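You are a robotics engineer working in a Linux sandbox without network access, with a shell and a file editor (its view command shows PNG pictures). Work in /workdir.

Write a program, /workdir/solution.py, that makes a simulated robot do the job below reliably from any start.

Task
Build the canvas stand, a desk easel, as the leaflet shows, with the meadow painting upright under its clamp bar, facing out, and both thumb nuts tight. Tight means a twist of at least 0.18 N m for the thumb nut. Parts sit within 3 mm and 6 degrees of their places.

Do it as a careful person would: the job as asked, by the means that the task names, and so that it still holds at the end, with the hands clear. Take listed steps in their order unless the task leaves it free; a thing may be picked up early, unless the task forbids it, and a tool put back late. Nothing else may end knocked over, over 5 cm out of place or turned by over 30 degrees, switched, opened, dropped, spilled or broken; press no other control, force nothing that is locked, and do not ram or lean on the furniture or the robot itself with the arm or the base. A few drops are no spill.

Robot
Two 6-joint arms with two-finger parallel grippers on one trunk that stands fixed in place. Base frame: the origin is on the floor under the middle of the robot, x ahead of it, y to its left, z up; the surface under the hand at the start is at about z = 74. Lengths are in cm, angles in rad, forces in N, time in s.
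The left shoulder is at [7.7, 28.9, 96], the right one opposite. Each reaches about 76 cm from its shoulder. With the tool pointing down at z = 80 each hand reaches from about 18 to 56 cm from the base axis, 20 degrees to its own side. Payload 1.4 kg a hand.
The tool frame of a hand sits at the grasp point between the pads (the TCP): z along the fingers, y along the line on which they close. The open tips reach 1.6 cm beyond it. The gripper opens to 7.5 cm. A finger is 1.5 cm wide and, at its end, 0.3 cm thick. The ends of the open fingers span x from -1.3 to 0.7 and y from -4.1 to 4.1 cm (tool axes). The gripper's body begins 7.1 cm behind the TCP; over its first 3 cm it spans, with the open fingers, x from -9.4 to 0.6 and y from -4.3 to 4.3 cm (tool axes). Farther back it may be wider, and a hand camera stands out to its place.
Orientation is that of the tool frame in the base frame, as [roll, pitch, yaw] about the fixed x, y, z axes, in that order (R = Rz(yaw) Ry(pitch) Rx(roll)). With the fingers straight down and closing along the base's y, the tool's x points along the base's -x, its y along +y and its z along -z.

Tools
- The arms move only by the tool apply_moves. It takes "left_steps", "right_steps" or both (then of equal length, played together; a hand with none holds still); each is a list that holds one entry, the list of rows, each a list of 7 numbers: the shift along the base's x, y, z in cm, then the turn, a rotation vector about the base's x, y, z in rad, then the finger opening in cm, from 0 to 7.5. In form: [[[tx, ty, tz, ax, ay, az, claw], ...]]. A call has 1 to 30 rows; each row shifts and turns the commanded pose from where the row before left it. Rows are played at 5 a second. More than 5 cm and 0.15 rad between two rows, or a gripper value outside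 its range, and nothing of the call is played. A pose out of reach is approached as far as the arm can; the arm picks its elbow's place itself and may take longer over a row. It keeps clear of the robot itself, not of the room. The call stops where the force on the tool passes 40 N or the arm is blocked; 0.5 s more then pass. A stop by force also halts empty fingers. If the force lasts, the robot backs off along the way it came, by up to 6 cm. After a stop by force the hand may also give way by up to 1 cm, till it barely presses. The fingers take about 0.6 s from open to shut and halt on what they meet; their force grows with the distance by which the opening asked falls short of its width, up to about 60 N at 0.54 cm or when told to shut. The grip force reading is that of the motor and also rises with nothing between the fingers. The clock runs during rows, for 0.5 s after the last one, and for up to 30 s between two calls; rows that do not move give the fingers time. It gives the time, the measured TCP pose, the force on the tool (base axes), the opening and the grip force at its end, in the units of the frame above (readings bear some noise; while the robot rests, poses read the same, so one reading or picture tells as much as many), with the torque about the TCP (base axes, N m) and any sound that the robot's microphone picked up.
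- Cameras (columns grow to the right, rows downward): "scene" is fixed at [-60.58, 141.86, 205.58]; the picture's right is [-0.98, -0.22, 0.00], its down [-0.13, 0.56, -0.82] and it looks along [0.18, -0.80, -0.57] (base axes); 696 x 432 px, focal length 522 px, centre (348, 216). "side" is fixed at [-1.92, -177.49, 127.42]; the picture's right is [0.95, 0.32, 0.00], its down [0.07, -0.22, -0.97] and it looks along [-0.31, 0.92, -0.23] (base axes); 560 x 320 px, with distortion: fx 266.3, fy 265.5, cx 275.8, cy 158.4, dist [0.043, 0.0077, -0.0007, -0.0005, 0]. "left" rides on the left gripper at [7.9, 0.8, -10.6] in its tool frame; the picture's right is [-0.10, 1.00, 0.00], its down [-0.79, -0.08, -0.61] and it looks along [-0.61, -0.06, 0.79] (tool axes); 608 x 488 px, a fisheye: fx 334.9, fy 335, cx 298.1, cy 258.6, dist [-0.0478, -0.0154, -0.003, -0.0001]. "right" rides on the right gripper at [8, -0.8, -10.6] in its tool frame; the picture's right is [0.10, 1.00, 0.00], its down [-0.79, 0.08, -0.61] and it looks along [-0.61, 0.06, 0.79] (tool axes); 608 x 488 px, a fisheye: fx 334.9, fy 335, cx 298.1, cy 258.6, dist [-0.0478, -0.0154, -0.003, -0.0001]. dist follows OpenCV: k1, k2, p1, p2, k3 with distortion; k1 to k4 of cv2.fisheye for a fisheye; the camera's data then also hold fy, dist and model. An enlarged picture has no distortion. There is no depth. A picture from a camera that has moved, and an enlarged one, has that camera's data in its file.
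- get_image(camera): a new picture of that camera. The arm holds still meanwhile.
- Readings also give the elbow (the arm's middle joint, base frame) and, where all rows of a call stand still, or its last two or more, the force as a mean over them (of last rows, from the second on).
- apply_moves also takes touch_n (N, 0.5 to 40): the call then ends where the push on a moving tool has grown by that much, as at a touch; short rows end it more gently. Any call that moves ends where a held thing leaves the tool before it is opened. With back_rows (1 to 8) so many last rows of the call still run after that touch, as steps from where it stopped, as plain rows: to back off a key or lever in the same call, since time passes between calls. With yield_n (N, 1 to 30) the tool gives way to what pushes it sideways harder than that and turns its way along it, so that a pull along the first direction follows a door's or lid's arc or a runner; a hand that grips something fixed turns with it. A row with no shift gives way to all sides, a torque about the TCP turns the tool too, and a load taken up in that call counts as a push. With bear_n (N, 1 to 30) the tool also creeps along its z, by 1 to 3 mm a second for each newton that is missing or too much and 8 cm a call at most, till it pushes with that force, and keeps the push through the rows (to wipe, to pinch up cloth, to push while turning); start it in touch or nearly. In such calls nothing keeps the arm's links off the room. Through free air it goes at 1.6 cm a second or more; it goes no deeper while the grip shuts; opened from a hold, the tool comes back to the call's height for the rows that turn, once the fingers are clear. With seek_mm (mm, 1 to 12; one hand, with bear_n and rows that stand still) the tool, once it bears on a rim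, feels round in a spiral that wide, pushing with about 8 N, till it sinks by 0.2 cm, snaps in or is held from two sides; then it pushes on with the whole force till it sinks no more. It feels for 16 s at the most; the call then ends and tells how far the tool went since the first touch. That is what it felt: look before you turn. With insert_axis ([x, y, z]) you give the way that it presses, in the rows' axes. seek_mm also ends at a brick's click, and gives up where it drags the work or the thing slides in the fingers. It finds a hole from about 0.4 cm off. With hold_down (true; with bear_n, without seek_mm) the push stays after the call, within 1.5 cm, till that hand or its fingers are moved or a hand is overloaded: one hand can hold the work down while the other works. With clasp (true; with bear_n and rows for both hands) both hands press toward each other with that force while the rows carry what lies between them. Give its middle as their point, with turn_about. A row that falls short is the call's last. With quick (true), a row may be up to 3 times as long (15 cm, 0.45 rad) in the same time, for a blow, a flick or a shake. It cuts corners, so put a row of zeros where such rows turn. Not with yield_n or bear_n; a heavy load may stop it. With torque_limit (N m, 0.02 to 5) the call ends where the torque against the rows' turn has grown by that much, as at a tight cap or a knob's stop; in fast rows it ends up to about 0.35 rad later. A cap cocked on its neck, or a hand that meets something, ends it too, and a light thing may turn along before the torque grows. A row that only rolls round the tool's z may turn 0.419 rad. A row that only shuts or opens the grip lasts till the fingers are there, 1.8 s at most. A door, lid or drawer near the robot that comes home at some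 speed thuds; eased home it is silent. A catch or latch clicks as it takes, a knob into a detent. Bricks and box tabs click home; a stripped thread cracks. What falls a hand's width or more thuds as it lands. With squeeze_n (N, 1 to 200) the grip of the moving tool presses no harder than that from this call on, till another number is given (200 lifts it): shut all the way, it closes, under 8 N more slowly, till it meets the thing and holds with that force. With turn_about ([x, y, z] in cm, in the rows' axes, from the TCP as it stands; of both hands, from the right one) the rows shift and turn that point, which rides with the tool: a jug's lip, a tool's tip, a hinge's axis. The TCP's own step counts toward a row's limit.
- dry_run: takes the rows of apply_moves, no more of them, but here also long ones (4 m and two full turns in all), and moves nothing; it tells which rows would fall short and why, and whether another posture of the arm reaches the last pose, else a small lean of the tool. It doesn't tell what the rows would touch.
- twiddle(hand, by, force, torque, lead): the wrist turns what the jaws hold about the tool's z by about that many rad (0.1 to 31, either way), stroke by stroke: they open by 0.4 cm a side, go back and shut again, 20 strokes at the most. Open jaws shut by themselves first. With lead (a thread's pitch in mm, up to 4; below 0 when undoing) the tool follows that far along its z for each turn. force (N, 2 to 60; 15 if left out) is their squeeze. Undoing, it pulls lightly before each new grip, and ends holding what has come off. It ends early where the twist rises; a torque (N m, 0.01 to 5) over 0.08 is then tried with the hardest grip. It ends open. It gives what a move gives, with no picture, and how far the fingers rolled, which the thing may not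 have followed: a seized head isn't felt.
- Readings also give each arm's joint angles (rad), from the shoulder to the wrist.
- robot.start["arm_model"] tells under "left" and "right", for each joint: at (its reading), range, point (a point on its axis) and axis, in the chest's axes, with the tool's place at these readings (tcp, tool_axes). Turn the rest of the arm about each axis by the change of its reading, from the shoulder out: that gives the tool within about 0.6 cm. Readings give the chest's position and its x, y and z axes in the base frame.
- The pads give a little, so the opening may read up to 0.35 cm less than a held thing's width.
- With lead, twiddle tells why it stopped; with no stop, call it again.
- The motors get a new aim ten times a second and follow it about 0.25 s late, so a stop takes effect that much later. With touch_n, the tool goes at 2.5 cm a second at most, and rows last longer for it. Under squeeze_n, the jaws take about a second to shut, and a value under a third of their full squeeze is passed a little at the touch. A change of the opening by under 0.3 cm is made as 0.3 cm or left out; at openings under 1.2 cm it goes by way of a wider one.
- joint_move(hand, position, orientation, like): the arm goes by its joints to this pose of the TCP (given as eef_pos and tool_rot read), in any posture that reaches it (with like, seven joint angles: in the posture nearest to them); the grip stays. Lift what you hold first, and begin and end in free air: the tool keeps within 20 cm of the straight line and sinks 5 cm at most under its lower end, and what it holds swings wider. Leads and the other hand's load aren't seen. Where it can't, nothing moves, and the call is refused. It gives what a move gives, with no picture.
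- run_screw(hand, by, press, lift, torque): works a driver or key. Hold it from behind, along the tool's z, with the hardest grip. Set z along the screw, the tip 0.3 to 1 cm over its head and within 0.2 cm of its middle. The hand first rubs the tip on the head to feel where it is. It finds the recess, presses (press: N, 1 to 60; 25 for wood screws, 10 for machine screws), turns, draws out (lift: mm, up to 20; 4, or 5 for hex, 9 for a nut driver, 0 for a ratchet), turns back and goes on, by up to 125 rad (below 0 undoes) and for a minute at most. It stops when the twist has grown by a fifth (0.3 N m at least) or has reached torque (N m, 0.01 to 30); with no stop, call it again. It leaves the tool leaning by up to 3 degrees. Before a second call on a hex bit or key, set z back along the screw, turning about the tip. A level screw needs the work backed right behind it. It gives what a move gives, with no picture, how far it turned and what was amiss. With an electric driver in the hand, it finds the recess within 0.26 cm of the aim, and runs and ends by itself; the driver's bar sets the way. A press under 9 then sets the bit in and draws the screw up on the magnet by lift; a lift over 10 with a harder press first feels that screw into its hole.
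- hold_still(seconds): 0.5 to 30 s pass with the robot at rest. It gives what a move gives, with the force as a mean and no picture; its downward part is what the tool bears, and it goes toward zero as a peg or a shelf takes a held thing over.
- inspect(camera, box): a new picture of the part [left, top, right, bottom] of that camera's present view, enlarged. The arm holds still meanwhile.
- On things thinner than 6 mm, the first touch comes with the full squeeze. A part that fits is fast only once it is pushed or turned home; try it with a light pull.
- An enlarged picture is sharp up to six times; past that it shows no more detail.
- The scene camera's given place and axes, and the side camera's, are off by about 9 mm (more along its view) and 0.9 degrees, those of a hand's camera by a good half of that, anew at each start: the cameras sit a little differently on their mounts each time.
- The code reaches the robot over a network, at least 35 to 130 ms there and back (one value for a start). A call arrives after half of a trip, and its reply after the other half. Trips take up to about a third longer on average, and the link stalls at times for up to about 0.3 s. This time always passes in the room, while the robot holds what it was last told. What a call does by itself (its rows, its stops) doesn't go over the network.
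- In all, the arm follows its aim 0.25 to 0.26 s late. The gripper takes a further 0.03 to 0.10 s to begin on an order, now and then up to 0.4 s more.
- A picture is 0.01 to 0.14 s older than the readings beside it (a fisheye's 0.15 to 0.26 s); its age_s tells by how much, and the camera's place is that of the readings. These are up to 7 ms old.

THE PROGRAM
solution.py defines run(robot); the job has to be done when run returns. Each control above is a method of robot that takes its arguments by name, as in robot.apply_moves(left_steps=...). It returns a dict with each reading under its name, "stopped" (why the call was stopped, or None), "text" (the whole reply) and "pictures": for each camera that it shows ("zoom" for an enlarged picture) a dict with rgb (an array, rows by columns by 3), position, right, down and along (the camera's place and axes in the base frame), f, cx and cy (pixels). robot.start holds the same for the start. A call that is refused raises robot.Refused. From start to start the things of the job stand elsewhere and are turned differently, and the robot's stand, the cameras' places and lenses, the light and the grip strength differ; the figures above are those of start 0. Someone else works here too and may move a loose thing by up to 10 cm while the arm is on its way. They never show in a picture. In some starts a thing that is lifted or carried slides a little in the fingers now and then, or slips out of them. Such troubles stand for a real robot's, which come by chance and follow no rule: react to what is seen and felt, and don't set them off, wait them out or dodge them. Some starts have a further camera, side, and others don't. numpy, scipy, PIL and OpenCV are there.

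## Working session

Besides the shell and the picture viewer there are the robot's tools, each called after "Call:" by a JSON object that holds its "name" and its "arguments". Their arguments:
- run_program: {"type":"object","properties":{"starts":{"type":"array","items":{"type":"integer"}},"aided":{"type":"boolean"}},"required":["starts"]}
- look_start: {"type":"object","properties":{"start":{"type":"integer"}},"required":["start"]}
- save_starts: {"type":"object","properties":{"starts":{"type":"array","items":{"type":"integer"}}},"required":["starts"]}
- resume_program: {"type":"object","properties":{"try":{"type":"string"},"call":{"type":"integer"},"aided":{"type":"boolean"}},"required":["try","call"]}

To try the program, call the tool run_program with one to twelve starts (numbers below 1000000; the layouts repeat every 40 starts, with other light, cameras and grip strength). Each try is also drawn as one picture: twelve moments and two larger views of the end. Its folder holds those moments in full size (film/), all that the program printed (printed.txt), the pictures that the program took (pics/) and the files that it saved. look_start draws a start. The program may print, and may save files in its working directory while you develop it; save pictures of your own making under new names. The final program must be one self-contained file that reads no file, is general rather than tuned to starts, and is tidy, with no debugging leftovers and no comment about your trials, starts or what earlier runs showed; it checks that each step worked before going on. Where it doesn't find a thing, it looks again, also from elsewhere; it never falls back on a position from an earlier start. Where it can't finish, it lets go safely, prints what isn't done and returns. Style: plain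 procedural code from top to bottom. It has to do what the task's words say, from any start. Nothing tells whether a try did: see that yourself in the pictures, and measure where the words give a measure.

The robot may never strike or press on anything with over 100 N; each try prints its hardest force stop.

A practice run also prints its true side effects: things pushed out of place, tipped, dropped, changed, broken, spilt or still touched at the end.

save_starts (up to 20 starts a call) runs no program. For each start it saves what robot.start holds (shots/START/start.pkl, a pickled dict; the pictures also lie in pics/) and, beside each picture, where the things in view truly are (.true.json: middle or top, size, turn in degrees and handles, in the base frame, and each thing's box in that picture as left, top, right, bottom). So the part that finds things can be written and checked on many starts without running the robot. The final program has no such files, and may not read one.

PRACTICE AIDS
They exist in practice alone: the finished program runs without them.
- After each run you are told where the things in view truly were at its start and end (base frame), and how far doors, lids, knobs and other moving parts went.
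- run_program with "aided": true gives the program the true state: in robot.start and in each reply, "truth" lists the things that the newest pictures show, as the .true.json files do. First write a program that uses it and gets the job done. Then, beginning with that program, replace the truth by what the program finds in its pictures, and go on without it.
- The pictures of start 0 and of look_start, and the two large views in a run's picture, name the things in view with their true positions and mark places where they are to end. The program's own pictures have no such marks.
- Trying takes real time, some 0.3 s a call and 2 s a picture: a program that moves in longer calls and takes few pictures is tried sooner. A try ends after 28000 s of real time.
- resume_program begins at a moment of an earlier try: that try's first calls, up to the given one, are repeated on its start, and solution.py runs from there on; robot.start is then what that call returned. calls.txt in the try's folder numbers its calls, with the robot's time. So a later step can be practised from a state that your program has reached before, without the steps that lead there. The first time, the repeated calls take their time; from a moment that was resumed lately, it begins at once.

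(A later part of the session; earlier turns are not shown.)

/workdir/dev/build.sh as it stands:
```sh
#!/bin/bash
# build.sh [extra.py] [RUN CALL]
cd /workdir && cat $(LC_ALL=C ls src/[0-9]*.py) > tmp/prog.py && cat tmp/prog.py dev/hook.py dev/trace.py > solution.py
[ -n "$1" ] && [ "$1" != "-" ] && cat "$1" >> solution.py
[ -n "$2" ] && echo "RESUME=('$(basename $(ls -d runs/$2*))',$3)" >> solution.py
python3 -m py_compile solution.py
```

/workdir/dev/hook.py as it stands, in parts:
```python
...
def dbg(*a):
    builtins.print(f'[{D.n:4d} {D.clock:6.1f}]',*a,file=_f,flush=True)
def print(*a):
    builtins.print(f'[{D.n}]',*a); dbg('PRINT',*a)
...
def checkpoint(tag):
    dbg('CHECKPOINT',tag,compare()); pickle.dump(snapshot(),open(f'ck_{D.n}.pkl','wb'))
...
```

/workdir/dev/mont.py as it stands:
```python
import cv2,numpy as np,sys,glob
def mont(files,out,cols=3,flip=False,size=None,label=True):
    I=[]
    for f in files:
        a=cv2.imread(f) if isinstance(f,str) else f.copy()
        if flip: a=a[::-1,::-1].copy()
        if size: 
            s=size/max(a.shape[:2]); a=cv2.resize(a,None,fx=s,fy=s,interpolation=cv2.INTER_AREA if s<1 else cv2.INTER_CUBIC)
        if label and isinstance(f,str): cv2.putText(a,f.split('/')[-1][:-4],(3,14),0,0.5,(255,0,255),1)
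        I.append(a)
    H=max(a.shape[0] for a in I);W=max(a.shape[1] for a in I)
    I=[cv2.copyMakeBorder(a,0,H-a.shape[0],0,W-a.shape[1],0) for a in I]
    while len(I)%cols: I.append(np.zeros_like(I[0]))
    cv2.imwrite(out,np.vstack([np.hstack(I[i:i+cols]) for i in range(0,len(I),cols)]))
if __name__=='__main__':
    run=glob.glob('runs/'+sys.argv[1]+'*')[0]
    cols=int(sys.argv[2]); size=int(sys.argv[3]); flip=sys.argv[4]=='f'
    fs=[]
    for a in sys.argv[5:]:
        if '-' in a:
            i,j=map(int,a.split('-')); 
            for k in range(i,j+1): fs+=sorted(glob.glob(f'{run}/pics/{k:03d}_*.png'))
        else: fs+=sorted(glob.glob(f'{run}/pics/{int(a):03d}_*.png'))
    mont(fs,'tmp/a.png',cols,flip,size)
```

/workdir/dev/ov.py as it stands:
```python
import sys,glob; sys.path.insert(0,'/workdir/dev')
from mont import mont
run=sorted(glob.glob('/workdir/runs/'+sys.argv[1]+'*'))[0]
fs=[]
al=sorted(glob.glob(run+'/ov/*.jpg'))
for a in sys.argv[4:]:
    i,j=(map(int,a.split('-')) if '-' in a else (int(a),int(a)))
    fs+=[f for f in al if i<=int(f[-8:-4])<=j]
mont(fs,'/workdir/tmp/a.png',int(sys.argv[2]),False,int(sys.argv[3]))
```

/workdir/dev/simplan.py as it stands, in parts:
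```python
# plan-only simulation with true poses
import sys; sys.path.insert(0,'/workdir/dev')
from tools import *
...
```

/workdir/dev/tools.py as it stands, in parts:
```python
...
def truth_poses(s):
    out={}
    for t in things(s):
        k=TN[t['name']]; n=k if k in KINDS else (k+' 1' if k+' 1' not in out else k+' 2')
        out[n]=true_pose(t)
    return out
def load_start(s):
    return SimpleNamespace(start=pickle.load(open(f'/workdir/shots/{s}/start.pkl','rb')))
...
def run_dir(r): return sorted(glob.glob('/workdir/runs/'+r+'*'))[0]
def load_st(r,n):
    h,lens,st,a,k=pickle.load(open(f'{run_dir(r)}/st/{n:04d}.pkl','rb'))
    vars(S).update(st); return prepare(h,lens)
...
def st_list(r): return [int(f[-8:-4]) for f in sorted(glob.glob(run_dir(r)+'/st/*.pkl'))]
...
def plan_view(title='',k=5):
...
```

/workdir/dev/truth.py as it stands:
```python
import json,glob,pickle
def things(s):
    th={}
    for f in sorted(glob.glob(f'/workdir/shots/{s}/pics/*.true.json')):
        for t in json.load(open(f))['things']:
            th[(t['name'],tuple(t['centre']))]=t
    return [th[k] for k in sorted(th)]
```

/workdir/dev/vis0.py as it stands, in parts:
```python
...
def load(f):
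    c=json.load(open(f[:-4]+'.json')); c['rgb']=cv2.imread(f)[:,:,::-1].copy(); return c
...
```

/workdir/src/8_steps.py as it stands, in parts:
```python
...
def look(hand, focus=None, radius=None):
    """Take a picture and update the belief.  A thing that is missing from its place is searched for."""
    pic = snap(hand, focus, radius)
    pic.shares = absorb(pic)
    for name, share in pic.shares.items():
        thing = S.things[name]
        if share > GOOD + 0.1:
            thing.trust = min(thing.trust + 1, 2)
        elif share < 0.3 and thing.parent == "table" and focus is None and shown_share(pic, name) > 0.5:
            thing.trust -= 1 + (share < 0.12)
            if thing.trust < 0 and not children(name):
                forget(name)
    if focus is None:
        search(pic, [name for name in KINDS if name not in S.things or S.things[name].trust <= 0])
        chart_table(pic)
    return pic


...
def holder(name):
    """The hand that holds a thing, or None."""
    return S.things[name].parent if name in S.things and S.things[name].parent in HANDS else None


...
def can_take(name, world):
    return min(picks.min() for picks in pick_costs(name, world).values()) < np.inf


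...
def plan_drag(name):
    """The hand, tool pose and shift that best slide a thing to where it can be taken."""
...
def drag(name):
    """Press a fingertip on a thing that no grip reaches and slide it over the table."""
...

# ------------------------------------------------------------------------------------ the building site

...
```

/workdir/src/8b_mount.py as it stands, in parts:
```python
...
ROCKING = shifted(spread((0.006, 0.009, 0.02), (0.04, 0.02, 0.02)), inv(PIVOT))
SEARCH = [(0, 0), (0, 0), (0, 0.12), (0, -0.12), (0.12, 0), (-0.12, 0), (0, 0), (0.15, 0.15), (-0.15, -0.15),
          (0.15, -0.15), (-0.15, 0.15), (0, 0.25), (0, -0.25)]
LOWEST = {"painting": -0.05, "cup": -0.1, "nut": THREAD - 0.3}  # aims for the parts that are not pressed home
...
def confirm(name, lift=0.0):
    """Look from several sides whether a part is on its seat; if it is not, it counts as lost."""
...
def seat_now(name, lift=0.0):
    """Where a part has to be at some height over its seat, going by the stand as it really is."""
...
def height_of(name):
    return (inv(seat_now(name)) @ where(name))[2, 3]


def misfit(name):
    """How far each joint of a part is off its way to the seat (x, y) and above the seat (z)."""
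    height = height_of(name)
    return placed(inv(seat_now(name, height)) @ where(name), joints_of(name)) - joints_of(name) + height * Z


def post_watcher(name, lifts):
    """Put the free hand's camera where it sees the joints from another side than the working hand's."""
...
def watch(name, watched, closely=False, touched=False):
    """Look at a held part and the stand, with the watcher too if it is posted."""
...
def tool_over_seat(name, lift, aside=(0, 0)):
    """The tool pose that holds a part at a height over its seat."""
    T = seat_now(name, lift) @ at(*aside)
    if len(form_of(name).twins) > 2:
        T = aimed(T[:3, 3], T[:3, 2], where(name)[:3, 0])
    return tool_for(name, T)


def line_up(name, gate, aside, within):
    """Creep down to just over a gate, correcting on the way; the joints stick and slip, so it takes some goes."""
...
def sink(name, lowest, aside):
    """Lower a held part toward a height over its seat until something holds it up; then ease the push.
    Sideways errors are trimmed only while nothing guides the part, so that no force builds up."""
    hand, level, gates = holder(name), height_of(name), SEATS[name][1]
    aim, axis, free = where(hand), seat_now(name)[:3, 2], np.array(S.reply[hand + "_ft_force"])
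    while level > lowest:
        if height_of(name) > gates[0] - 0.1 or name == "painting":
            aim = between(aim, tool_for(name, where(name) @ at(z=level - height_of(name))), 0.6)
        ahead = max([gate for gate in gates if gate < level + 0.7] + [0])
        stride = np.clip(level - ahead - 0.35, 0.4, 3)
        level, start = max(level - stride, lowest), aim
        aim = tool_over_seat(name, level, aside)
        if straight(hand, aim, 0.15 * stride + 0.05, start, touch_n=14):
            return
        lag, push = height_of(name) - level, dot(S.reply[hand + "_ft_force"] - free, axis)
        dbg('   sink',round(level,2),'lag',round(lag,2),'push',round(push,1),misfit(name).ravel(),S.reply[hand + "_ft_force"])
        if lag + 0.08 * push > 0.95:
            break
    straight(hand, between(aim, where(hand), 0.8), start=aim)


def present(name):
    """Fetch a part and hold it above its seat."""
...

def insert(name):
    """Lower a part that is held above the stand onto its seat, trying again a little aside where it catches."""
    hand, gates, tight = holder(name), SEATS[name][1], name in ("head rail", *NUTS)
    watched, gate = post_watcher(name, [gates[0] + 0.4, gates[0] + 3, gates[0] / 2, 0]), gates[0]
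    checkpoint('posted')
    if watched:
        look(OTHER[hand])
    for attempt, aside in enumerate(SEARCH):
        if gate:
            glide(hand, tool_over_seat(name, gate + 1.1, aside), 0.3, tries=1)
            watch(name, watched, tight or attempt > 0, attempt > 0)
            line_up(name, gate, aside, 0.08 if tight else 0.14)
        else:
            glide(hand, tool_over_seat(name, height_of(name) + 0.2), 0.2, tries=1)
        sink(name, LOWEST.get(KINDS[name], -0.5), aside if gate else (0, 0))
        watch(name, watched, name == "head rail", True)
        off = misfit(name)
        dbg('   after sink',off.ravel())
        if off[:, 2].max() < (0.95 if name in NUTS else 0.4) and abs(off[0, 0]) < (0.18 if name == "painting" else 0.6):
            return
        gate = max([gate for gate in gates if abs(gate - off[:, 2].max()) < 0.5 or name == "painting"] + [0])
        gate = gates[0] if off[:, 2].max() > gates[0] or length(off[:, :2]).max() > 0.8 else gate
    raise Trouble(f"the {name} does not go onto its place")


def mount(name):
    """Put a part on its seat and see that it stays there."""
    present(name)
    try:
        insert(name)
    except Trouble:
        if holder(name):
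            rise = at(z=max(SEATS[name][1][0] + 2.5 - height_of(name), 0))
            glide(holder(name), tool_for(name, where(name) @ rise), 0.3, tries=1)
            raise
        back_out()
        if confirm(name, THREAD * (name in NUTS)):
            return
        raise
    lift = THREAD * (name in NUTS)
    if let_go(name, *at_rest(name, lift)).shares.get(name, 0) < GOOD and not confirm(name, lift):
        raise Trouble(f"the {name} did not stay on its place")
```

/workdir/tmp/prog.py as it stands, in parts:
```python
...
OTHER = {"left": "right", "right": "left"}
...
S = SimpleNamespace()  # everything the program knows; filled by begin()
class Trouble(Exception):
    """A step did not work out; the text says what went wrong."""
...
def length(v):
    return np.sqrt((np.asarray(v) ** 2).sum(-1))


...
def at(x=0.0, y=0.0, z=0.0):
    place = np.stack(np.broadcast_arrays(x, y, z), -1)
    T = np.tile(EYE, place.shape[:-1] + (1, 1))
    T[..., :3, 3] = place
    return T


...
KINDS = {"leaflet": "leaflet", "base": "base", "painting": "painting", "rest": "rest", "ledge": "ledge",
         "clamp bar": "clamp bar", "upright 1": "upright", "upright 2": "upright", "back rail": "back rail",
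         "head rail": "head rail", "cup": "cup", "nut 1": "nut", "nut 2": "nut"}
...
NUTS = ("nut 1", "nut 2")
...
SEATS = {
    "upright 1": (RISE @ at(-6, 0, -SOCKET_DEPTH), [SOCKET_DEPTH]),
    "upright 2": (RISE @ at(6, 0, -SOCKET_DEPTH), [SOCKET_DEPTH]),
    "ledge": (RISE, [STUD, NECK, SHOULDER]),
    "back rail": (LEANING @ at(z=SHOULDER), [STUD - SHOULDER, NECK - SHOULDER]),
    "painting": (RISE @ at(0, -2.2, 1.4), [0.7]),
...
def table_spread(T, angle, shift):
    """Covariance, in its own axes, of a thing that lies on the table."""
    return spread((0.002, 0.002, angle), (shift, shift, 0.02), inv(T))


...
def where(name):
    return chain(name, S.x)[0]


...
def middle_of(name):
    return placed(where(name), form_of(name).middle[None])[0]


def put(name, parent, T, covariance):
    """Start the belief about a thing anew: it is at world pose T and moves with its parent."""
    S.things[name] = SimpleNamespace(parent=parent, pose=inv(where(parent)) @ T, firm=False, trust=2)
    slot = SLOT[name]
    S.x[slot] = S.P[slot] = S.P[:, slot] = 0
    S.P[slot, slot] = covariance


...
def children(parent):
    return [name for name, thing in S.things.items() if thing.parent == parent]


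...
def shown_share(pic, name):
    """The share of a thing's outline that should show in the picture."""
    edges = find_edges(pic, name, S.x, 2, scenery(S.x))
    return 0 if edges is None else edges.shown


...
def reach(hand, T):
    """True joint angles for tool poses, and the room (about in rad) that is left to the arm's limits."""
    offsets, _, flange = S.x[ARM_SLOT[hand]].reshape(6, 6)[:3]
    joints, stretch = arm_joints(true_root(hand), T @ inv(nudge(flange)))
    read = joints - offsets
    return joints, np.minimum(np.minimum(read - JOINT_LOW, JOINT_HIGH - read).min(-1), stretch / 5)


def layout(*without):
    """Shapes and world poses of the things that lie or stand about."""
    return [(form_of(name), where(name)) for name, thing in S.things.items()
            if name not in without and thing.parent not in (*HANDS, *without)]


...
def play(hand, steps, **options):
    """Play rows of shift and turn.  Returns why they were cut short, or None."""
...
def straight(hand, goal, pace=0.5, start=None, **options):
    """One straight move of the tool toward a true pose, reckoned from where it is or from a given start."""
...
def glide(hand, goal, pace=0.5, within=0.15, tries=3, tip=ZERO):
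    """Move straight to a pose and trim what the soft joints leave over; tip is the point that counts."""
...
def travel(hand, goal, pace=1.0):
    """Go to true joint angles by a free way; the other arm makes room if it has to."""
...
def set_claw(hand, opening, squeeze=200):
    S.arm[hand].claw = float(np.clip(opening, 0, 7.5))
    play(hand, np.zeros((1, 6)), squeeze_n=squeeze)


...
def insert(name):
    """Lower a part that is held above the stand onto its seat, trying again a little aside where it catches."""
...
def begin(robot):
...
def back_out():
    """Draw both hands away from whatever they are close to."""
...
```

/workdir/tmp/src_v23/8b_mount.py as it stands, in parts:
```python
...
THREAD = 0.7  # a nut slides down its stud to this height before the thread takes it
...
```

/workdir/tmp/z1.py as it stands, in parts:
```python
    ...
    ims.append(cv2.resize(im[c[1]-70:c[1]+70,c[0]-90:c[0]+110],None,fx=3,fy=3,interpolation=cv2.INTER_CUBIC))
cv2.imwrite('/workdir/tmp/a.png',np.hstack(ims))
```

```bash
cd /workdir; python3 - <<'E'
def sub(f,a,b,n=1):
    s=open(f).read(); assert s.count(a)>=1,(f,a); assert n==0 or s.count(a)==n,(f,a,s.count(a)); open(f,'w').write(s.replace(a,b))
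sub('src/8_steps.py','shown_share(pic, name) > 0.5:','shown_share(pic, name) > (0.2 if children(name) else 0.5):')
E
bash dev/build.sh; cat dev/simplan.py; cat > tmp/d1.py <<'E'
import sys; sys.path.insert(0,'/workdir/dev')
from tools import *
ims=[]
for s in range(40):
    begin(load_start(s)); tp=truth_poses(s)
    for n,T in tp.items(): put(n,'table',T,np.zeros((6,6)))
    bad=[n for n in tp if n not in('leaflet','rest') and not can_take(n,layout(n))]
    if bad:
        print(s,[(n,middle_of(n)[:2].round(0).tolist(),can_take(n,[])) for n in bad])
        ims.append(plan_view(f'{s} '+','.join(bad),3))
while len(ims)%4: ims.append(ims[0]*0)
cv2.imwrite('/workdir/tmp/a.png',np.vstack([np.hstack(ims[i:i+4]) for i in range(0,len(ims),4)]))
E
python3 tmp/d1.py
```

```text
# plan-only simulation with true poses
import sys; sys.path.insert(0,'/workdir/dev')
from tools import *
LOG=[]
def setup(s):
    begin(load_start(s)); tp=truth_poses(s)
    for n,T in tp.items(): put(n,'table',T,np.zeros((6,6)))
    pts=np.vstack([placed(T,form_of(n).skin) for n,T in tp.items()])
    lo=np.minimum(pts.min(0)-1.5,38); hi=pts.max(0)+1.5
    S.grey_votes=((S.floor[:,0]>lo[0])&(S.floor[:,0]<max(hi[0],lo[0]+55))&(S.floor[:,1]>min(lo[1],-50))&(S.floor[:,1]<max(hi[1],50)))*1.0
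    return lo[0]
def grab(hand,name,k):
    g=GRIPS[KINDS[name]]; put(name,hand,where(hand)@inv(g.pose[k]),np.zeros((6,6))); S.arm[hand].opening=g.width[k]
def take(hand,name,way,k):
    grab(hand,name,k); LOG.append(f'{hand[0].upper()}:{name}'+(f'~{way}' if name=='painting' and way else ''))
def put_down(name,spot):
    put(name,'table',spot,np.zeros((6,6))); LOG[-1]+='>'
def hand_over(name,T,twin,k):
    grab(OTHER[holder(name)],name,k); LOG[-1]+='^'
def find(name):
    if name not in S.things: raise Trouble('unknown')
def drag(name):
    plan=G.plan_drag(name)
    put(name,'table',plan[2]@where(name),np.zeros((6,6))); LOG.append(f'{plan[0][0].upper()}:{name}:drag{plan[2][:2,3].round()}t{np.degrees(np.arccos(-plan[1][2,2])):.0f}>')
G.take,G.put_down,G.find,G.hand_over,G.drag=take,put_down,find,hand_over,drag
def sim(s):
    LOG.clear(); t=time.time(); edge=setup(s); bad=[]
    try: G.place_base()
    except Trouble as e:
        bad.append(f'base: {e}')
        if S.site is None: print(s,bad); return
        put('base','table',S.site,np.zeros((6,6)))
    for n in SEATS:
        try: G.fetch(n,lambda h,g: seat_cost(h,n,where('base'),layout(n),g))
        except Trouble as e: bad.append(f'{e} {middle_of(n)[:2]}')
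        put(n,'base',where('base')@SEATS[n][0],np.zeros((6,6)))
    print(s,f'edge {edge:.0f} site',S.site[:2,3],round(np.degrees(np.arctan2(S.site[1,0],S.site[0,0]))),' '.join(l.replace(' ','') for l in LOG if l[-1] in '>^' or '~' in l),f'{time.time()-t:.0f}s',bad,flush=True)
if __name__=='__main__':
    for s in sys.argv[1:]: sim(int(s))
1 [('ledge', [22.0, 26.0], np.False_)]
6 [('clamp bar', [77.0, -14.0], np.False_)]
8 [('ledge', [65.0, 40.0], np.False_)]
14 [('nut 2', [70.0, -1.0], np.False_)]
15 [('base', [69.0, 1.0], np.False_)]
16 [('head rail', [74.0, -35.0], np.False_), ('nut 2', [65.0, 2.0], np.True_)]
21 [('back rail', [68.0, 7.0], np.True_)]
25 [('nut 2', [69.0, -1.0], np.False_)]
28 [('nut 2', [66.0, -2.0], np.True_)]
35 [('nut 2', [72.0, -6.0], np.False_)]
```

View /workdir/tmp/a.png

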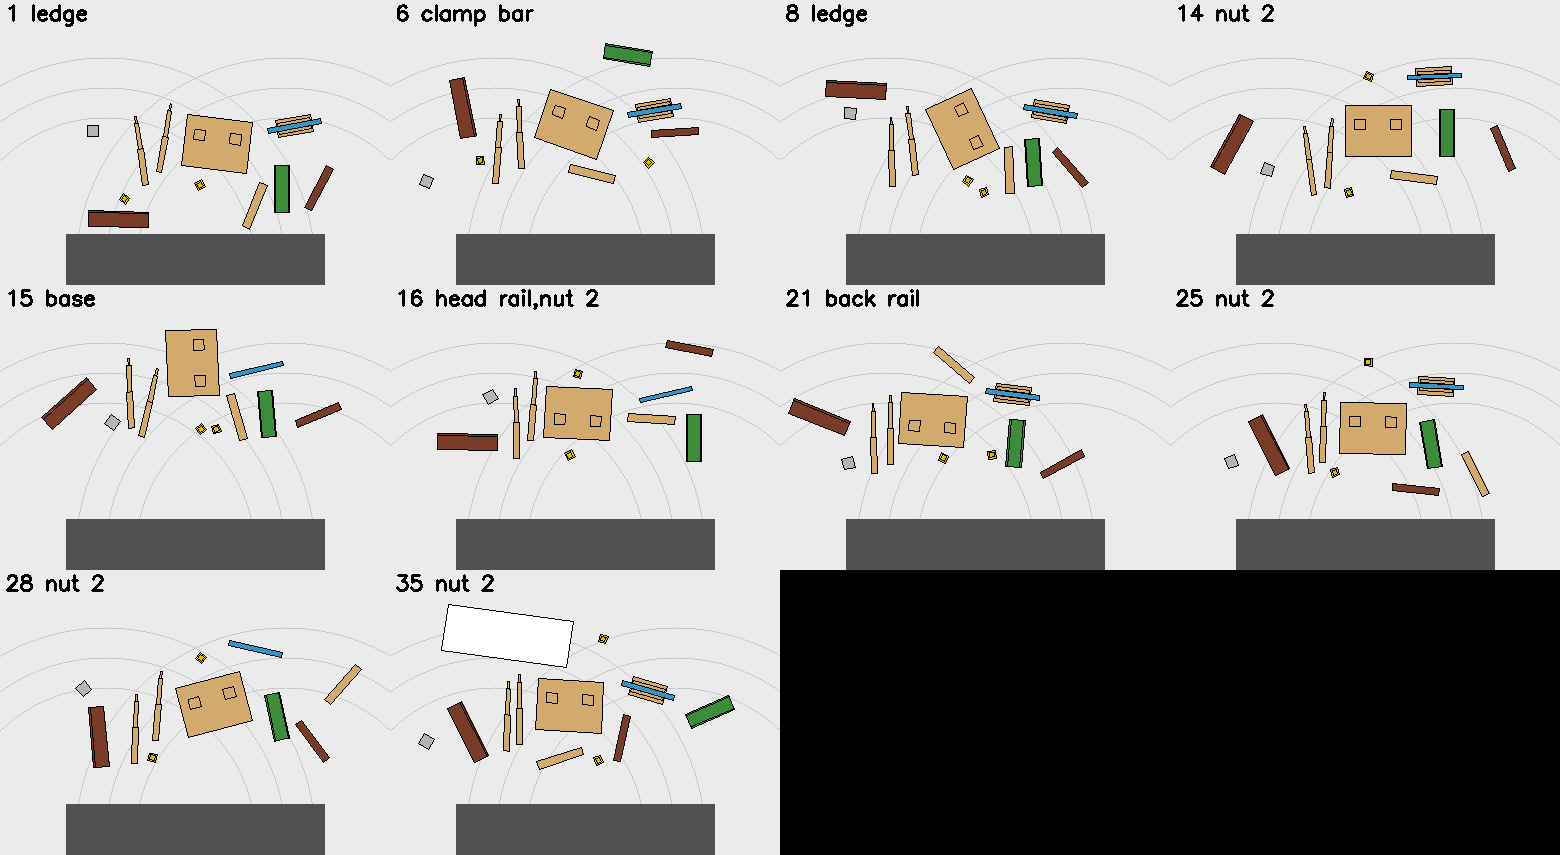

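```bash
cd /workdir; grep -n -e 'drag' runs/023_start1[45]/dbg.txt | grep -v CHECKP | cut -c1-100 | head -20; cat > tmp/d2.py <<'E'
import sys,pickle; sys.path.insert(0,'/workdir/dev')
from tools import *
log=pickle.load(open(run_dir(sys.argv[1])+'/log.pkl','rb'))
for n,name,kw,rep in log:
    if int(sys.argv[2])<=n<=int(sys.argv[3]) and name=='apply_moves':
        h='left' if 'left_steps' in kw else 'right'; r=np.array(kw[h+'_steps'][0])
        tr=[(t['name'][-9:],t['centre'],t['yaw']) for t in (rep.get('truth') or []) if len(sys.argv)>4 and sys.argv[4] in t['name']]
        print(n,h[0],len(r),r[:,:3].sum(0).round(1),r[-1,6].round(1),{k:v for k,v in kw.items() if 'steps' not in k and k!='insert_axis'},rep[h+'_eef_pos'],rep[h+'_ft_force'],(rep['stopped'] or '')[:60],tr)
E

```

```text
runs/023_start15/dbg.txt:38:[  32   74.5] > drag base
runs/023_start15/dbg.txt:45:[  41   96.5] < drag base  18.8s
runs/023_start15/dbg.txt:49:[  41   96.5] > drag base
runs/023_start15/dbg.txt:56:[  52  118.8] < drag base  20.4s
runs/023_start15/dbg.txt:60:[  52  118.8] > drag base
runs/023_start15/dbg.txt:67:[  62  138.0] < drag base  15.4s
runs/023_start15/dbg.txt:81:[  62  138.0] > drag base
runs/023_start15/dbg.txt:89:[  72  162.2] < drag base  18.5s
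runs/023_start15/dbg.txt:97:[  75  168.1] > drag base
runs/023_start15/dbg.txt:105:[  85  187.1] < drag base  16.2s
runs/023_start15/dbg.txt:113:[  88  194.0] > drag base
runs/023_start15/dbg.txt:120:[  98  214.7] < drag base  15.6s
```

```bash
cd /workdir; python3 tmp/d2.py 023_start15 33 100 | cut -c1-190; grep CHECKP runs/023_start15/dbg.txt | head -10 | cut -c1-100; python3 - <<'E'
import pickle
log=pickle.load(open('/workdir/runs/023_start15/log.pkl','rb'))
for n,name,kw,rep in log[30:100]:
    if rep.get('truth'):
        th=rep['truth']; th=th['things'] if isinstance(th,dict) else th
        print(n,[(t['centre'],t['yaw']) for t in th if t['name']=='easel base'])
E
```

```text
33 l 23 [ 40.1 -33.9 -24.8] 7.5 {} [61.0, 5.69, 80.64] [-1.5, 1.1, 0.3]  []
35 l 1 [0. 0. 0.] 0.0 {'squeeze_n': 200} [61.08, 5.61, 80.7] [-0.7, 0.3, 1.6]  []
36 l 9 [ 0.2 -0.1 -3.4] 0.0 {} [61.4, 5.48, 77.34] [-2.8, 0.8, 1.7]  []
37 l 8 [0. 0. 0.] 0.0 {'bear_n': 10} [61.49, 5.45, 77.12] [-10.1, 4.8, 11.7]  []
38 l 26 [-8.1 -1.3 -0. ] 0.0 {'bear_n': 10} [57.98, 4.01, 76.61] [5.3, 4.7, 10.7]  []
39 l 4 [-0.  0.  4.] 0.0 {} [54.8, 4.01, 77.84] [3.8, -0.4, 2.1]  []
40 l 1 [0. 0. 0.] 7.5 {'squeeze_n': 200} [52.55, 3.15, 76.96] [-3.3, -3.3, 1.4]  []
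42 l 13 [7.8 1.3 4.3] 7.5 {} [61.09, 5.35, 81.38] [-2.7, 1.7, 1.6]  []
44 l 1 [0. 0. 0.] 0.0 {'squeeze_n': 200} [61.15, 5.32, 81.35] [1.5, 0.2, 0.0]  []
45 l 11 [-1.1 -0.8 -3.9] 0.0 {} [60.16, 4.74, 77.96] [-2.6, 2.8, 10.3]  []
46 l 2 [-0.1 -0.3 -0.5] 0.0 {} [60.08, 4.68, 77.82] [-8.0, 6.3, 16.9]  []
47 l 2 [ 0.  -0.2 -0.3] 0.0 {} [60.05, 4.67, 77.73] [-9.4, 8.4, 22.3]  []
48 l 8 [0. 0. 0.] 0.0 {'bear_n': 10} [60.1, 4.67, 77.94] [-4.4, 5.2, 11.5]  []
49 l 23 [-6.2  0.9 -0. ] 0.0 {'bear_n': 10} [57.44, 4.45, 76.84] [2.7, 3.6, 11.0]  []
50 l 4 [-0. -0.  4.] 0.0 {} [54.15, 5.1, 77.91] [1.7, -1.6, -1.6]  []
51 l 1 [0. 0. 0.] 7.5 {'squeeze_n': 200} [54.03, 3.51, 78.8] [-4.3, -2.2, 6.8]  []
53 l 9 [3.9 2.6 2.4] 7.5 {} [57.72, 7.54, 80.34] [-4.1, 1.7, 0.1]  []
55 l 1 [0. 0. 0.] 0.0 {'squeeze_n': 200} [57.72, 7.54, 80.3] [-1.1, 0.2, 0.9]  []
56 l 9 [ 0.  -1.9 -2.8] 0.0 {} [57.79, 5.91, 77.5] [-3.6, 2.2, 2.1]  []
57 l 2 [ 0.1 -0.2  0. ] 0.0 {} [57.84, 5.74, 77.54] [-4.0, 2.5, 2.0]  []
58 l 8 [0. 0. 0.] 0.0 {'bear_n': 10} [57.82, 5.71, 77.37] [-6.9, 3.5, 11.6]  []
59 l 19 [-4.6  0.6 -0. ] 0.0 {'bear_n': 10} [56.77, 5.5, 76.92] [3.1, 2.0, 11.5]  []
60 l 4 [-0. -0.  4.] 0.0 {} [53.38, 6.37, 78.05] [-0.3, 1.0, -1.7]  []
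61 l 1 [0. 0. 0.] 7.5 {'squeeze_n': 200} [53.19, 6.41, 78.06] [3.1, -0.6, -2.0]  []
63 l 10 [ 4.1 -1.6  3.3] 7.5 {} [57.38, 4.53, 81.74] [-3.3, 0.5, 0.6]  []
65 l 1 [0. 0. 0.] 0.0 {'squeeze_n': 200} [57.47, 4.58, 81.69] [-0.4, 0.5, 1.0]  []
66 l 10 [-0.2  0.4 -4.2] 0.0 {} [57.07, 4.91, 77.51] [-0.9, 0.6, 0.8]  []
67 l 2 [ 0.2  0.1 -0. ] 0.0 {} [57.25, 4.89, 77.48] [-3.1, 1.5, 0.7]  []
68 l 8 [0. 0. 0.] 0.0 {'bear_n': 10} [57.26, 4.74, 77.24] [-7.9, 3.9, 12.4]  []
69 l 17 [-4.5  0.5 -0. ] 0.0 {'bear_n': 10} [55.99, 4.56, 76.9] [1.7, 3.6, 12.1]  []
70 l 4 [-0. -0.  4.] 0.0 {} [53.02, 5.56, 77.97] [1.2, -0.4, -1.5]  []
71 l 1 [0. 0. 0.] 7.5 {'squeeze_n': 200} [53.4, 4.56, 79.03] [-1.2, -0.7, 2.6]  []
73 l 1 [0. 0. 0.] 7.5 {'squeeze_n': 200} [53.41, 4.58, 79.03] [-2.2, -1.4, 3.1]  []
74 l 12 [-3.3 17.2 18.7] 7.5 {} [49.57, 22.87, 96.62] [0.8, 0.5, -2.2]  []
76 l 13 [ 10.1 -16.9 -15.5] 7.5 {} [59.47, 5.78, 81.53] [-4.2, 2.4, 0.2]  []
78 l 1 [0. 0. 0.] 0.0 {'squeeze_n': 200} [59.44, 5.82, 81.38] [1.7, -0.4, 0.2]  []
79 l 10 [ 0.3  0.2 -3.9] 0.0 {} [59.68, 5.96, 77.71] [-4.5, 2.9, 1.9]  []
80 l 2 [ 0.1  0.1 -0.1] 0.0 {} [59.91, 6.06, 77.65] [2.6, -1.0, 3.1]  []
81 l 8 [0. 0. 0.] 0.0 {'bear_n': 10} [60.67, 5.79, 77.35] [-4.5, 1.8, 10.1]  []
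82 l 18 [-4.2 -0.2 -0. ] 0.0 {'bear_n': 10} [59.17, 4.41, 77.01] [2.8, -1.1, 11.2]  []
83 l 4 [-0.  0.  4.] 0.0 {} [55.75, 5.96, 77.97] [-0.9, 0.8, -1.1]  []
84 l 1 [0. 0. 0.] 7.5 {'squeeze_n': 200} [55.87, 4.81, 78.69] [1.5, -3.8, 4.0]  []
86 l 1 [0. 0. 0.] 7.5 {'squeeze_n': 200} [55.87, 4.8, 78.69] [1.2, -4.8, 3.1]  []
87 l 15 [2.7 8.4 8.9] 7.5 {} [58.41, 14.16, 86.97] [-3.2, 0.2, -0.3]  []
89 l 26 [-3.5 -7.6 -5.9] 7.5 {} [54.95, 6.65, 81.35] [-2.4, 1.2, 0.1]  []
91 l 1 [0. 0. 0.] 0.0 {'squeeze_n': 200} [54.94, 6.76, 81.18] [0.7, 0.2, -0.9]  []
92 l 10 [ 0.1 -0.2 -3.7] 0.0 {} [55.02, 6.52, 77.59] [0.2, 0.6, 0.7]  []
93 l 2 [ 0.   0.1 -0.2] 0.0 {} [55.1, 6.62, 77.46] [-0.4, 1.0, 1.5]  []
94 l 8 [0. 0. 0.] 0.0 {'bear_n': 10} [55.61, 6.56, 77.2] [-3.2, 0.0, 13.1]  []
95 l 12 [-3.2 -1.  -0. ] 0.0 {'bear_n': 10} [54.73, 5.88, 76.98] [3.1, 1.1, 10.3]  []
96 l 4 [-0.  0.  4.] 0.0 {} [52.01, 5.79, 78.64] [-0.1, 0.0, -2.0]  []
97 l 1 [0. 0. 0.] 7.5 {'squeeze_n': 200} [51.87, 5.76, 78.64] [3.2, -1.6, -0.4]  []
99 l 1 [0. 0. 0.] 3.8 {'squeeze_n': 200} [51.88, 5.68, 78.72] [-1.3, 1.0, -0.3]  []
100 l 16 [ 0.6 10.1  1.8] 3.8 {} [52.64, 15.79, 80.49] [2.5, -1.6, -1.3]  []
[   0    0.0] CHECKPOINT survey  
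[  32   74.5] CHECKPOINT place_base  base:(1.3,0.3,-0.0) painting:(1.2,0.3,-0.0) rest:(1.1,0.3,-0.0)
[  32   74.5] CHECKPOINT drag base base:(1.3,0.3,-0.0) painting:(1.2,0.3,-0.0) rest:(1.1,0.3,-0.0) l
[  41   96.5] CHECKPOINT drag base base:(1.6,0.2,-0.0) painting:(1.2,0.3,-0.0) rest:(1.1,0.3,-0.0) l
[  52  118.8] CHECKPOINT drag base base:(1.6,0.4,-0.0) painting:(1.2,0.3,-0.0) rest:(1.1,0.3,-0.0) l
[  62  138.0] CHECKPOINT place_base  leaflet:(-0.5,-0.2,-0.1) base:(1.5,0.3,-0.0) painting:(1.1,0.3,
[  62  138.0] CHECKPOINT drag base leaflet:(-0.5,-0.2,-0.1) base:(1.5,0.3,-0.0) painting:(1.1,0.3,-0
[  75  168.1] CHECKPOINT drag base leaflet:(-0.5,-0.2,-0.1) base:(1.1,0.4,-0.0) painting:(1.1,0.2,-0
[  88  194.0] CHECKPOINT drag base leaflet:(-0.4,-0.2,-0.1) base:(1.4,0.3,-0.0) painting:(1.1,0.2,-0
[  98  214.7] CHECKPOINT clear_site  base:(1.2,0.4,-0.0) painting:(1.1,0.2,-0.0) rest:(1.0,0.2,-0.0)
31 [([69.0, 0.8, 77.2], -178.0)]
32 [([69.0, 0.8, 77.2], -178.0)]
33 [([69.0, 0.8, 77.2], -178.0)]
34 [([69.0, 0.8, 77.2], -178.0)]
35 [([69.0, 0.8, 77.2], -178.0)]
36 [([69.0, 0.8, 77.2], -178.0)]
37 [([69.0, 0.8, 77.2], -178.0)]
38 [([68.2, 0.3, 77.2], -175.0)]
39 [([66.1, 0.6, 77.2], -170.0)]
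40 [([66.6, 0.8, 77.2], -172.0)]
41 [([66.6, 0.8, 77.2], -172.0)]
42 [([66.9, 0.9, 77.2], -174.0)]
43 [([66.9, 0.9, 77.2], -174.0)]
44 [([66.9, 0.9, 77.2], -174.0)]
45 [([66.9, 0.9, 77.2], -174.0)]
46 [([66.9, 0.9, 77.2], -174.0)]
47 [([66.9, 0.9, 77.2], -174.0)]
48 [([66.9, 0.9, 77.2], -174.0)]
49 [([66.9, 0.9, 77.2], -174.0)]
50 [([65.4, 1.1, 77.2], -172.0)]
51 [([65.4, 1.2, 77.2], -172.0)]
52 [([65.4, 1.2, 77.2], -172.0)]
53 [([65.4, 1.2, 77.2], -172.0)]
54 [([65.4, 1.2, 77.2], -172.0)]
55 [([65.4, 1.2, 77.2], -172.0)]
56 [([65.4, 1.2, 77.2], -172.0)]
57 [([65.4, 1.2, 77.2], -172.0)]
58 [([65.4, 1.2, 77.2], -172.0)]
59 [([65.4, 1.2, 77.2], -172.0)]
60 [([65.1, 1.3, 77.2], -171.0)]
61 [([65.1, 1.3, 77.2], -171.0)]
62 [([65.1, 1.3, 77.2], -171.0)]
63 [([65.1, 1.3, 77.2], -171.0)]
64 [([65.1, 1.3, 77.2], -171.0)]
65 [([65.1, 1.3, 77.2], -171.0)]
66 [([65.1, 1.3, 77.2], -171.0)]
67 [([65.1, 1.3, 77.2], -171.0)]
68 [([65.1, 1.3, 77.2], -171.0)]
69 [([65.1, 1.3, 77.2], -171.0)]
70 [([64.7, 1.3, 77.2], -171.0)]
71 [([64.7, 1.3, 77.2], -171.0)]
72 [([64.7, 1.3, 77.2], -171.0)]
73 [([64.7, 1.3, 77.2], -171.0)]
74 [([64.7, 1.3, 77.2], -171.0)]
75 [([64.7, 1.3, 77.2], -171.0)]
76 [([64.7, 1.3, 77.2], -171.0)]
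77 [([64.7, 1.3, 77.2], -171.0)]
78 [([64.7, 1.3, 77.2], -171.0)]
79 [([64.7, 1.3, 77.2], -171.0)]
80 [([64.7, 1.3, 77.2], -171.0)]
81 [([64.7, 1.3, 77.2], -171.0)]
82 [([64.7, 1.3, 77.2], -171.0)]
83 [([63.6, 1.9, 77.2], -170.0)]
84 [([63.6, 1.9, 77.2], -171.0)]
85 [([63.6, 1.9, 77.2], -171.0)]
86 [([63.6, 1.9, 77.2], -171.0)]
87 [([63.6, 2.0, 77.2], -171.0)]
88 [([63.6, 2.0, 77.2], -171.0)]
89 [([63.6, 2.0, 77.2], -171.0)]
90 [([63.6, 2.0, 77.2], -171.0)]
91 [([63.6, 2.0, 77.2], -171.0)]
92 [([63.6, 2.0, 77.2], -171.0)]
93 [([63.6, 2.0, 77.2], -171.0)]
94 [([63.6, 2.0, 77.2], -171.0)]
95 [([63.6, 2.0, 77.2], -171.0)]
96 [([63.4, 1.9, 77.2], -170.0)]
97 [([63.4, 1.9, 77.2], -170.0)]
98 [([63.4, 1.9, 77.2], -170.0)]
99 [([63.4, 1.9, 77.2], -170.0)]
100 [([63.4, 1.9, 77.2], -170.0)]
```

```bash
cd /workdir; python3 - <<'E'
def sub(f,a,b,n=1):
    s=open(f).read(); assert s.count(a)>=1,(f,a); assert n==0 or s.count(a)==n,(f,a,s.count(a)); open(f,'w').write(s.replace(a,b))
f='src/8_steps.py'
s=open(f).read()
i=s.index('def drag(name):'); j=s.index('# ------------------------------------------------------------------------------------ the building site')
s=s[:i]+'''def drag(name):
    """Press a fingertip on a thing that no grip reaches and slide it over the table."""
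    hand, touch, shift = plan_drag(name)
    before, press = middle_of(name), dict(bear_n=7 if name == "base" else 2, insert_axis=[0, 0, -1])
    set_claw(hand, 2.5)
    travel(hand, reach(hand, at(z=4) @ touch)[0])
    if look(hand).shares.get(name, 1) < 0.35 or name not in S.things or length(middle_of(name) - before) > 1.5:
        return
    set_claw(hand, 0)
    glide(hand, at(*(middle_of(name) - before + 0.2 * Z)) @ touch, 0.3, tries=2)
    play(hand, np.zeros((8, 6)), **press)
    start, slid = where(hand), np.zeros(2)
    for _ in range(3):
        if length(shift[:2, 3] - slid) > 1:
            straight(hand, at(*shift[:2, 3] - slid) @ where(hand), 0.25, **press)
            slid = (where(hand) - start)[:2, 3]
    after, height = at(*slid) @ where(name), where(hand)[2, 3]
    put(name, "table", after, table_spread(after, 0.3, 2))
    S.things[name].trust = 0
    for _ in range(3):
        if where(hand)[2, 3] < height + 4:
            straight(hand, at(z=height + 5.5 - where(hand)[2, 3]) @ where(hand))
    set_claw(hand, 2.5)
    look(hand)


'''+s[j:]
open(f,'w').write(s)

f='src/8b_mount.py'
sub(f,'''    hand, level, gates = holder(name), height_of(name), SEATS[name][1]
''','''    hand, level, gates, drag = holder(name), height_of(name), SEATS[name][1], 0
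'''.replace('drag','resistance'))
sub(f,'stride = np.clip(level - ahead - 0.35, 0.4, 3)','stride = np.clip(level - ahead - 0.35, 0.4, np.interp(resistance, (0.35, 0.7), (3, 0.4)))')
sub(f,'''        if lag + 0.08 * push > 0.95:''','''        resistance = lag + 0.08 * push
        if resistance > 0.95:''')
s=open(f).read()
i=s.index('def insert(name):'); j=s.index('    lift = THREAD * (name in NUTS)')
s=s[:i]+'''def insert(name):
    """Lower a part that is held above the stand onto its seat, trying again a little aside where it catches."""
    hand, gates, tight = holder(name), SEATS[name][1], name in ("head rail", *NUTS)
    watched = name != "cup" and post_watcher(name, [gates[0] + 0.4, gates[0] + 3, gates[0] / 2, 0])
    checkpoint('posted')
    if watched:
        look(OTHER[hand])
    gate, tried = gates[0], []
    while len(tried) < 18 and tried.count(gate) < len(SEARCH):
        aside = SEARCH[tried.count(gate)] if gate else (0, 0)
        if gate:
            glide(hand, tool_over_seat(name, gate + 1.1, aside), 0.3, tries=1)
            watch(name, watched, tight or bool(tried), bool(tried))
            line_up(name, gate, aside, 0.08 if tight else 0.14)
        else:
            glide(hand, tool_over_seat(name, height_of(name) + 0.2), 0.2, tries=1)
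        tried.append(gate)
        sink(name, LOWEST.get(KINDS[name], -0.5), aside)
        watch(name, watched, name == "head rail", True)
        off = misfit(name)
        dbg('   after sink',off.ravel())
        if off[:, 2].max() < (0.95 if name in NUTS else 0.4) and abs(off[0, 0]) < (0.18 if name == "painting" else 0.6):
            return
        gate = max([gate for gate in gates if abs(gate - off[:, 2].max()) < 0.5 or name == "painting"] + [0])
        gate = gates[0] if off[:, 2].max() > gates[0] or length(off[:, :2]).max() > 0.8 else gate
    raise Trouble(f"the {name} does not go onto its place")


def draw_off(name):
    """Take a held part back up the way it came."""
    hand, rise = holder(name), max(SEATS[name][1][0] + 2 - misfit(name)[:, 2].min(), 0)
    glide(hand, at(*rise * seat_now(name)[:3, 2]) @ where(hand), 0.3, tries=1)


def mount(name):
    """Put a part on its seat and see that it stays there."""
    present(name)
    try:
        insert(name)
    except Trouble:
        if holder(name):
            draw_off(name)
            raise
        back_out()
        if confirm(name, THREAD * (name in NUTS)):
            return
        raise
'''+s[j:]
open(f,'w').write(s)
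sub(f,'''SEARCH = [(0, 0), (0, 0), (0, 0.12), (0, -0.12), (0.12, 0), (-0.12, 0), (0, 0), (0.15, 0.15), (-0.15, -0.15),
          (0.15, -0.15), (-0.15, 0.15), (0, 0.25), (0, -0.25)]''','''SEARCH = [(0, 0), (0, 0), (0, 0.12), (0, -0.12), (0.12, 0), (-0.12, 0), (0, 0), (0.1, 0.2), (-0.1, -0.2)]''')
E
cat > tmp/p9.py <<'E'
import sys; sys.path.insert(0,'/workdir/dev')
from tools import *
pic=load_st('023_start15',325); print(st_list('023_start15')[80:95])
E
awk '{ if (match($0,/^\[ *[0-9]+/)) n=substr($0,2,RLENGTH-1)+0; if (n>=313 && n<=340) print }' runs/023_start15/dbg.txt | cut -c1-200 | grep -v CHECKP;  python3 tmp/d2.py 023_start15 322 336
```

```text
[ 313  551.6] absorb left  leaflet=0.96/0.41 base=0.66/0.28 upright 2=0.69/0.27 upright 1=0.71/0.24 painting=0.94/0.33 rest=0.85/0.34 ledge=0.96/0.31 clamp bar=0.93/0.29 back rail=0.92/0.29 cup=0.00/0
[ 313  551.6]   discover cup [0.38 0.41] 
[ 313  551.6] < view   4.7s
[ 313  551.6] < confirm upright 2 0.0 True 4.7s
[ 313  551.6] < mount upright 2  98.9s
[ 313  551.6] > find base
[ 313  551.6] < find base  0.0s
[ 313  551.6] > mount ledge
[ 313  551.6] > present ledge
[ 313  551.6] > fetch ledge
[ 313  551.6] > find ledge
[ 313  551.6] < find ledge  0.0s
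[ 313  551.6] > next_move ledge
[ 313  551.6] < next_move ledge  0.4s
[ 313  551.6] > take left ledge
[ 314  554.0]   claw left 7.00 -> 6.97 0.0
[ 316  558.2] absorb left  leaflet=0.78/0.28 base=0.63/0.11 upright 2=0.71/0.09 upright 1=0.75/0.08 ledge=0.87/0.19 clamp bar=0.64/0.16 back rail=0.63/0.14 nut 1=0.65/0.12 nut 2=0.55/0.12 head rail=0.
[ 316  558.2]   discover cup [0.55 0.47] 
[ 319  562.8]   glide left calls 3 err [ 0.    0.08 -0.1 ] [-0.07 -0.16 -0.22] F [3.2, 0.6, -0.7]
[ 320  562.8] absorb left  leaflet=0.76/0.08 base=0.60/0.07 upright 2=0.71/0.07 upright 1=0.76/0.06 ledge=0.93/0.06 clamp bar=0.22/0.08 back rail=0.73/0.08 nut 1=0.70/0.07 nut 2=0.89/0.08 head rail=0.
[ 320  562.8]   discover cup [0.52 0.  ] 
[ 322  566.0]   glide left calls 2 err [-0.12  0.03 -0.01] [ 0.06 -0.15 -0.3 ] F [0.5, -0.4, 0.9]
[ 323  567.4]   claw left 0.00 -> 5.17 54.0
[ 324  568.8]   glide left calls 1 err [-0.06 -0.12 -0.4 ] [0.1  0.03 0.07] F [0.3, -0.2, -1.7]
[ 325  568.8] absorb left  leaflet=0.84/0.15 base=0.61/0.07 upright 2=0.89/0.06 upright 1=0.91/0.07 clamp bar=0.60/0.15 back rail=0.67/0.13 nut 1=0.65/0.10 nut 2=0.49/0.11 head rail=0.63/0.26 ledge=0.
[ 325  568.8]   discover cup [0.47 0.16] 
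[ 325  568.8] < take left ledge  16.8s
[ 325  568.8] > next_move ledge
[ 325  568.8] < next_move ledge  0.3s
[ 325  568.8] > hand_over ledge
[ 328  578.8] absorb left  ledge=0.84/0.02 0.3s
[ 328  578.8]   discover cup [0.37 0.61] cup:(3.1,-54.0,-0.2)
[ 329  580.6]   claw right 7.00 -> 6.99 0.1
[ 329  580.6] < hand_over ledge TROUBLE no free way was found for the right hand
[ 329  580.6] < fetch ledge TROUBLE no free way was found for the right hand
[ 329  580.6] < present ledge TROUBLE no free way was found for the right hand
[ 329  580.6] < mount ledge TROUBLE no free way was found for the right hand
[ 329  580.6] PRINT Setback: no free way was found for the right hand.
[ 330  586.7] > find base
[ 330  586.7] < find base  0.0s
[ 330  586.7] > mount ledge
[ 330  586.7] > present ledge
[ 330  586.7] > fetch ledge
[ 330  586.7] > next_move ledge
[ 330  586.7] < next_move ledge  0.3s
[ 330  586.7] > hand_over ledge
[ 332  591.9] absorb left  painting=0.59/0.67 clamp bar=0.80/0.63 back rail=0.85/0.59 nut 1=0.83/0.54 nut 2=0.73/0.55 ledge=0.81/0.02 0.5s
[ 332  591.9]   discover cup [0.38 0.83] cup:(43.6,-57.2,-0.3)
[ 333  593.7]   claw right 7.00 -> 6.99 0.0
[ 336  602.6] absorb right  leaflet=0.97/0.92 base=0.77/0.65 upright 2=0.85/0.62 upright 1=0.90/0.55 ledge=0.53/0.41 nut 1=0.84/0.49 0.3s
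[ 336  602.6]   discover cup [0.73 0.81] cup:(1.1,0.6,-0.0)
[ 338  606.8]   glide right calls 2 err [0.07 0.09 0.04] [-0.05 -0.05 -0.06] F [0.8, -0.1, -0.4]
[ 339  606.8] absorb right  leaflet=0.97/0.47 base=0.80/0.30 upright 2=0.62/0.28 upright 1=0.81/0.25 ledge=0.21/0.18 nut 1=0.84/0.26 cup=0.83/0.23 0.7s
[ 340  608.6]   glide right calls 1 err [-0.02  0.01 -0.04] [-0.29  0.37 -0.13] F [-1.3, -1.3, -1.3]
322 l 2 [-0.1  0.1 -0.4] 7.0 {} [54.77, 42.1, 75.73] [0.5, -0.4, 0.9]  []
323 l 1 [0. 0. 0.] 0.0 {'squeeze_n': 200} [54.79, 42.1, 75.68] [-1.2, -1.0, 1.2]  []
324 l 4 [-0.  -0.   4.5] 0.0 {} [54.64, 41.99, 79.72] [0.3, -0.2, -1.7]  []
326 l 30 [-16.7 -67.6  14.3] 0.0 {} [38.22, -25.14, 94.06] [1.7, -0.6, 0.9]  []
327 l 4 [-2.3 -1.2 -0.4] 0.0 {} [38.08, -25.27, 94.05] [0.1, 0.1, 0.0]  []
329 r 1 [0. 0. 0.] 7.0 {'squeeze_n': 200} [34.38, 23.6, 83.66] [-1.4, -2.5, 0.5]  []
330 l 10 [-0.1  3.9  0.7] 0.0 {} [37.89, -21.36, 94.04] [0.4, -2.6, -1.9]  []
331 l 16 [ 3.8 25.7 15.9] 0.0 {} [41.78, 4.25, 110.4] [0.7, -0.8, -0.2]  []
333 r 1 [0. 0. 0.] 7.0 {'squeeze_n': 200} [34.39, 23.65, 83.7] [-1.4, -1.5, 0.1]  []
334 r 30 [ -1.2 -31.   30.1] 7.0 {} [32.86, -7.38, 113.61] [0.1, -1.3, 1.0]  []
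335 r 3 [ 0.9 -0.7 -0. ] 7.0 {} [33.81, -8.05, 113.6] [-0.3, 0.9, 1.4]  []
```

```bash
cd /workdir; grep -e 'cup' runs/023_start15/dbg.txt | grep -v CHECKP | sed -E 's/(leaflet|base|rest|painting|ledge|clamp bar|back rail|head rail|upright [12]|nut [12])=[0-9.]+\/[0-9.]+ //g' | cut -c1-100 | head -60; python3 dev/ov.py 023_start15 4 450 0-32
```

```text
[   5    9.4]   discover cup [0.77 0.86] cup:(-1.0,2.0,-0.0)
[   7   19.6] absorb left  cup=0.80/2.46 1.2s
[   9   24.1] absorb left  cup=0.70/0.21 0.3s
[  13   32.9] absorb left  cup=0.42/0.16 0.5s
[  15   37.0] absorb left  cup=0.76/0.27 0.3s
[  17   41.8] absorb left  cup=0.93/0.40 0.3s
[  20   49.7] absorb right  cup=0.64/3.15 1.3s
[  22   53.9] absorb right  cup=0.53/0.34 0.3s
[  24   57.0] absorb right  cup=0.56/0.21 0.3s
[  26   61.7] absorb right  cup=0.64/0.19 0.3s
[  28   65.7] absorb right  cup=0.82/0.25 0.3s
[  32   74.5] absorb right  cup=0.45/0.47 0.3s
[  75  168.1] absorb left  cup=0.95/0.15 0.3s
[  88  194.0] absorb left  cup=0.82/0.17 0.2s
[ 101  228.1] absorb left  cup=0.74/0.07 0.3s
[ 105  231.8] absorb left  cup=0.52/0.09 0.3s
[ 112  240.0] absorb left  cup=0.82/0.20 0.2s
[ 116  244.2] absorb left  cup=0.76/0.10 0.2s
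[ 121  249.2] absorb left  cup=0.78/0.20 0.2s
[ 133  270.7] absorb left  cup=0.76/0.03 0.3s
[ 137  274.4] absorb left  cup=0.55/0.12 0.3s
[ 141  278.1] absorb left  cup=0.67/0.06 0.5s
[ 150  291.8] > take left cup
[ 153  300.9] absorb left  cup=0.68/0.23 0.2s
[ 157  304.5] absorb left  cup=0.62/0.15 0.2s
[ 162  310.0] absorb left  cup=0.69/0.30 0.4s
[ 162  310.0] < take left cup  12.3s
[ 162  310.0] > put_down cup
[ 164  314.0] absorb left  cup=0.68/0.03 0.4s
[ 167  318.1] absorb left  cup=0.71/0.00 0.2s
[ 168  319.5] > let_go cup table
[ 171  322.6] absorb left  cup=0.62/0.14 0.4s
[ 171  322.6] < let_go cup table  3.0s
[ 171  322.6] < put_down cup  14.1s
[ 196  368.8] absorb left  cup=0.23/0.15 0.6s
[ 200  373.9] absorb left  cup=0.00/0.04 0.2s
[ 205  378.7] absorb left  cup=0.00/0.16 0.9s
[ 207  385.6] absorb left  cup=0.18/0.24 0.8s
[ 214  394.7] absorb left  cup=0.47/0.16 0.6s
[ 244  444.6] absorb left  cup=0.46/0.09 0.6s
[ 246  446.5] absorb left  cup=0.47/0.02 0.6s
[ 258  459.0] absorb left  cup=0.43/0.01 1.0s
[ 265  469.1] absorb right  cup=0.26/0.22 0.6s
[ 265  469.1]   discover cup [0.5 0. ] cup:(1.0,0.5,0.0)
[ 267  471.7] absorb right  cup=0.08/0.01 0.3s
[ 267  471.7]   discover cup [0.49 0.04] cup:(1.0,0.5,0.0)
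[ 271  476.1] absorb right  cup=0.11/0.22 0.6s
[ 271  476.1]   discover cup [0.45 0.17] cup:(1.0,0.5,0.0)
[ 274  486.3]   discover cup [0.48 0.  ] cup:(1.0,0.5,0.0)
[ 277  495.3]   discover cup [0.31 0.34] cup:(1.0,0.5,0.0)
[ 281  499.8]   discover cup [0.32 0.86] cup:(37.5,-17.9,0.0)
[ 287  507.3] absorb left  cup=0.80/0.26 0.6s
[ 313  551.6] absorb left  cup=0.00/0.38 0.6s
[ 313  551.6]   discover cup [0.38 0.41] 
[ 316  558.2]   discover cup [0.55 0.47] 
[ 320  562.8]   discover cup [0.52 0.  ] 
[ 325  568.8]   discover cup [0.47 0.16] 
[ 328  578.8]   discover cup [0.37 0.61] cup:(3.1,-54.0,-0.2)
[ 332  591.9]   discover cup [0.38 0.83] cup:(43.6,-57.2,-0.3)
[ 336  602.6]   discover cup [0.73 0.81] cup:(1.1,0.6,-0.0)
```

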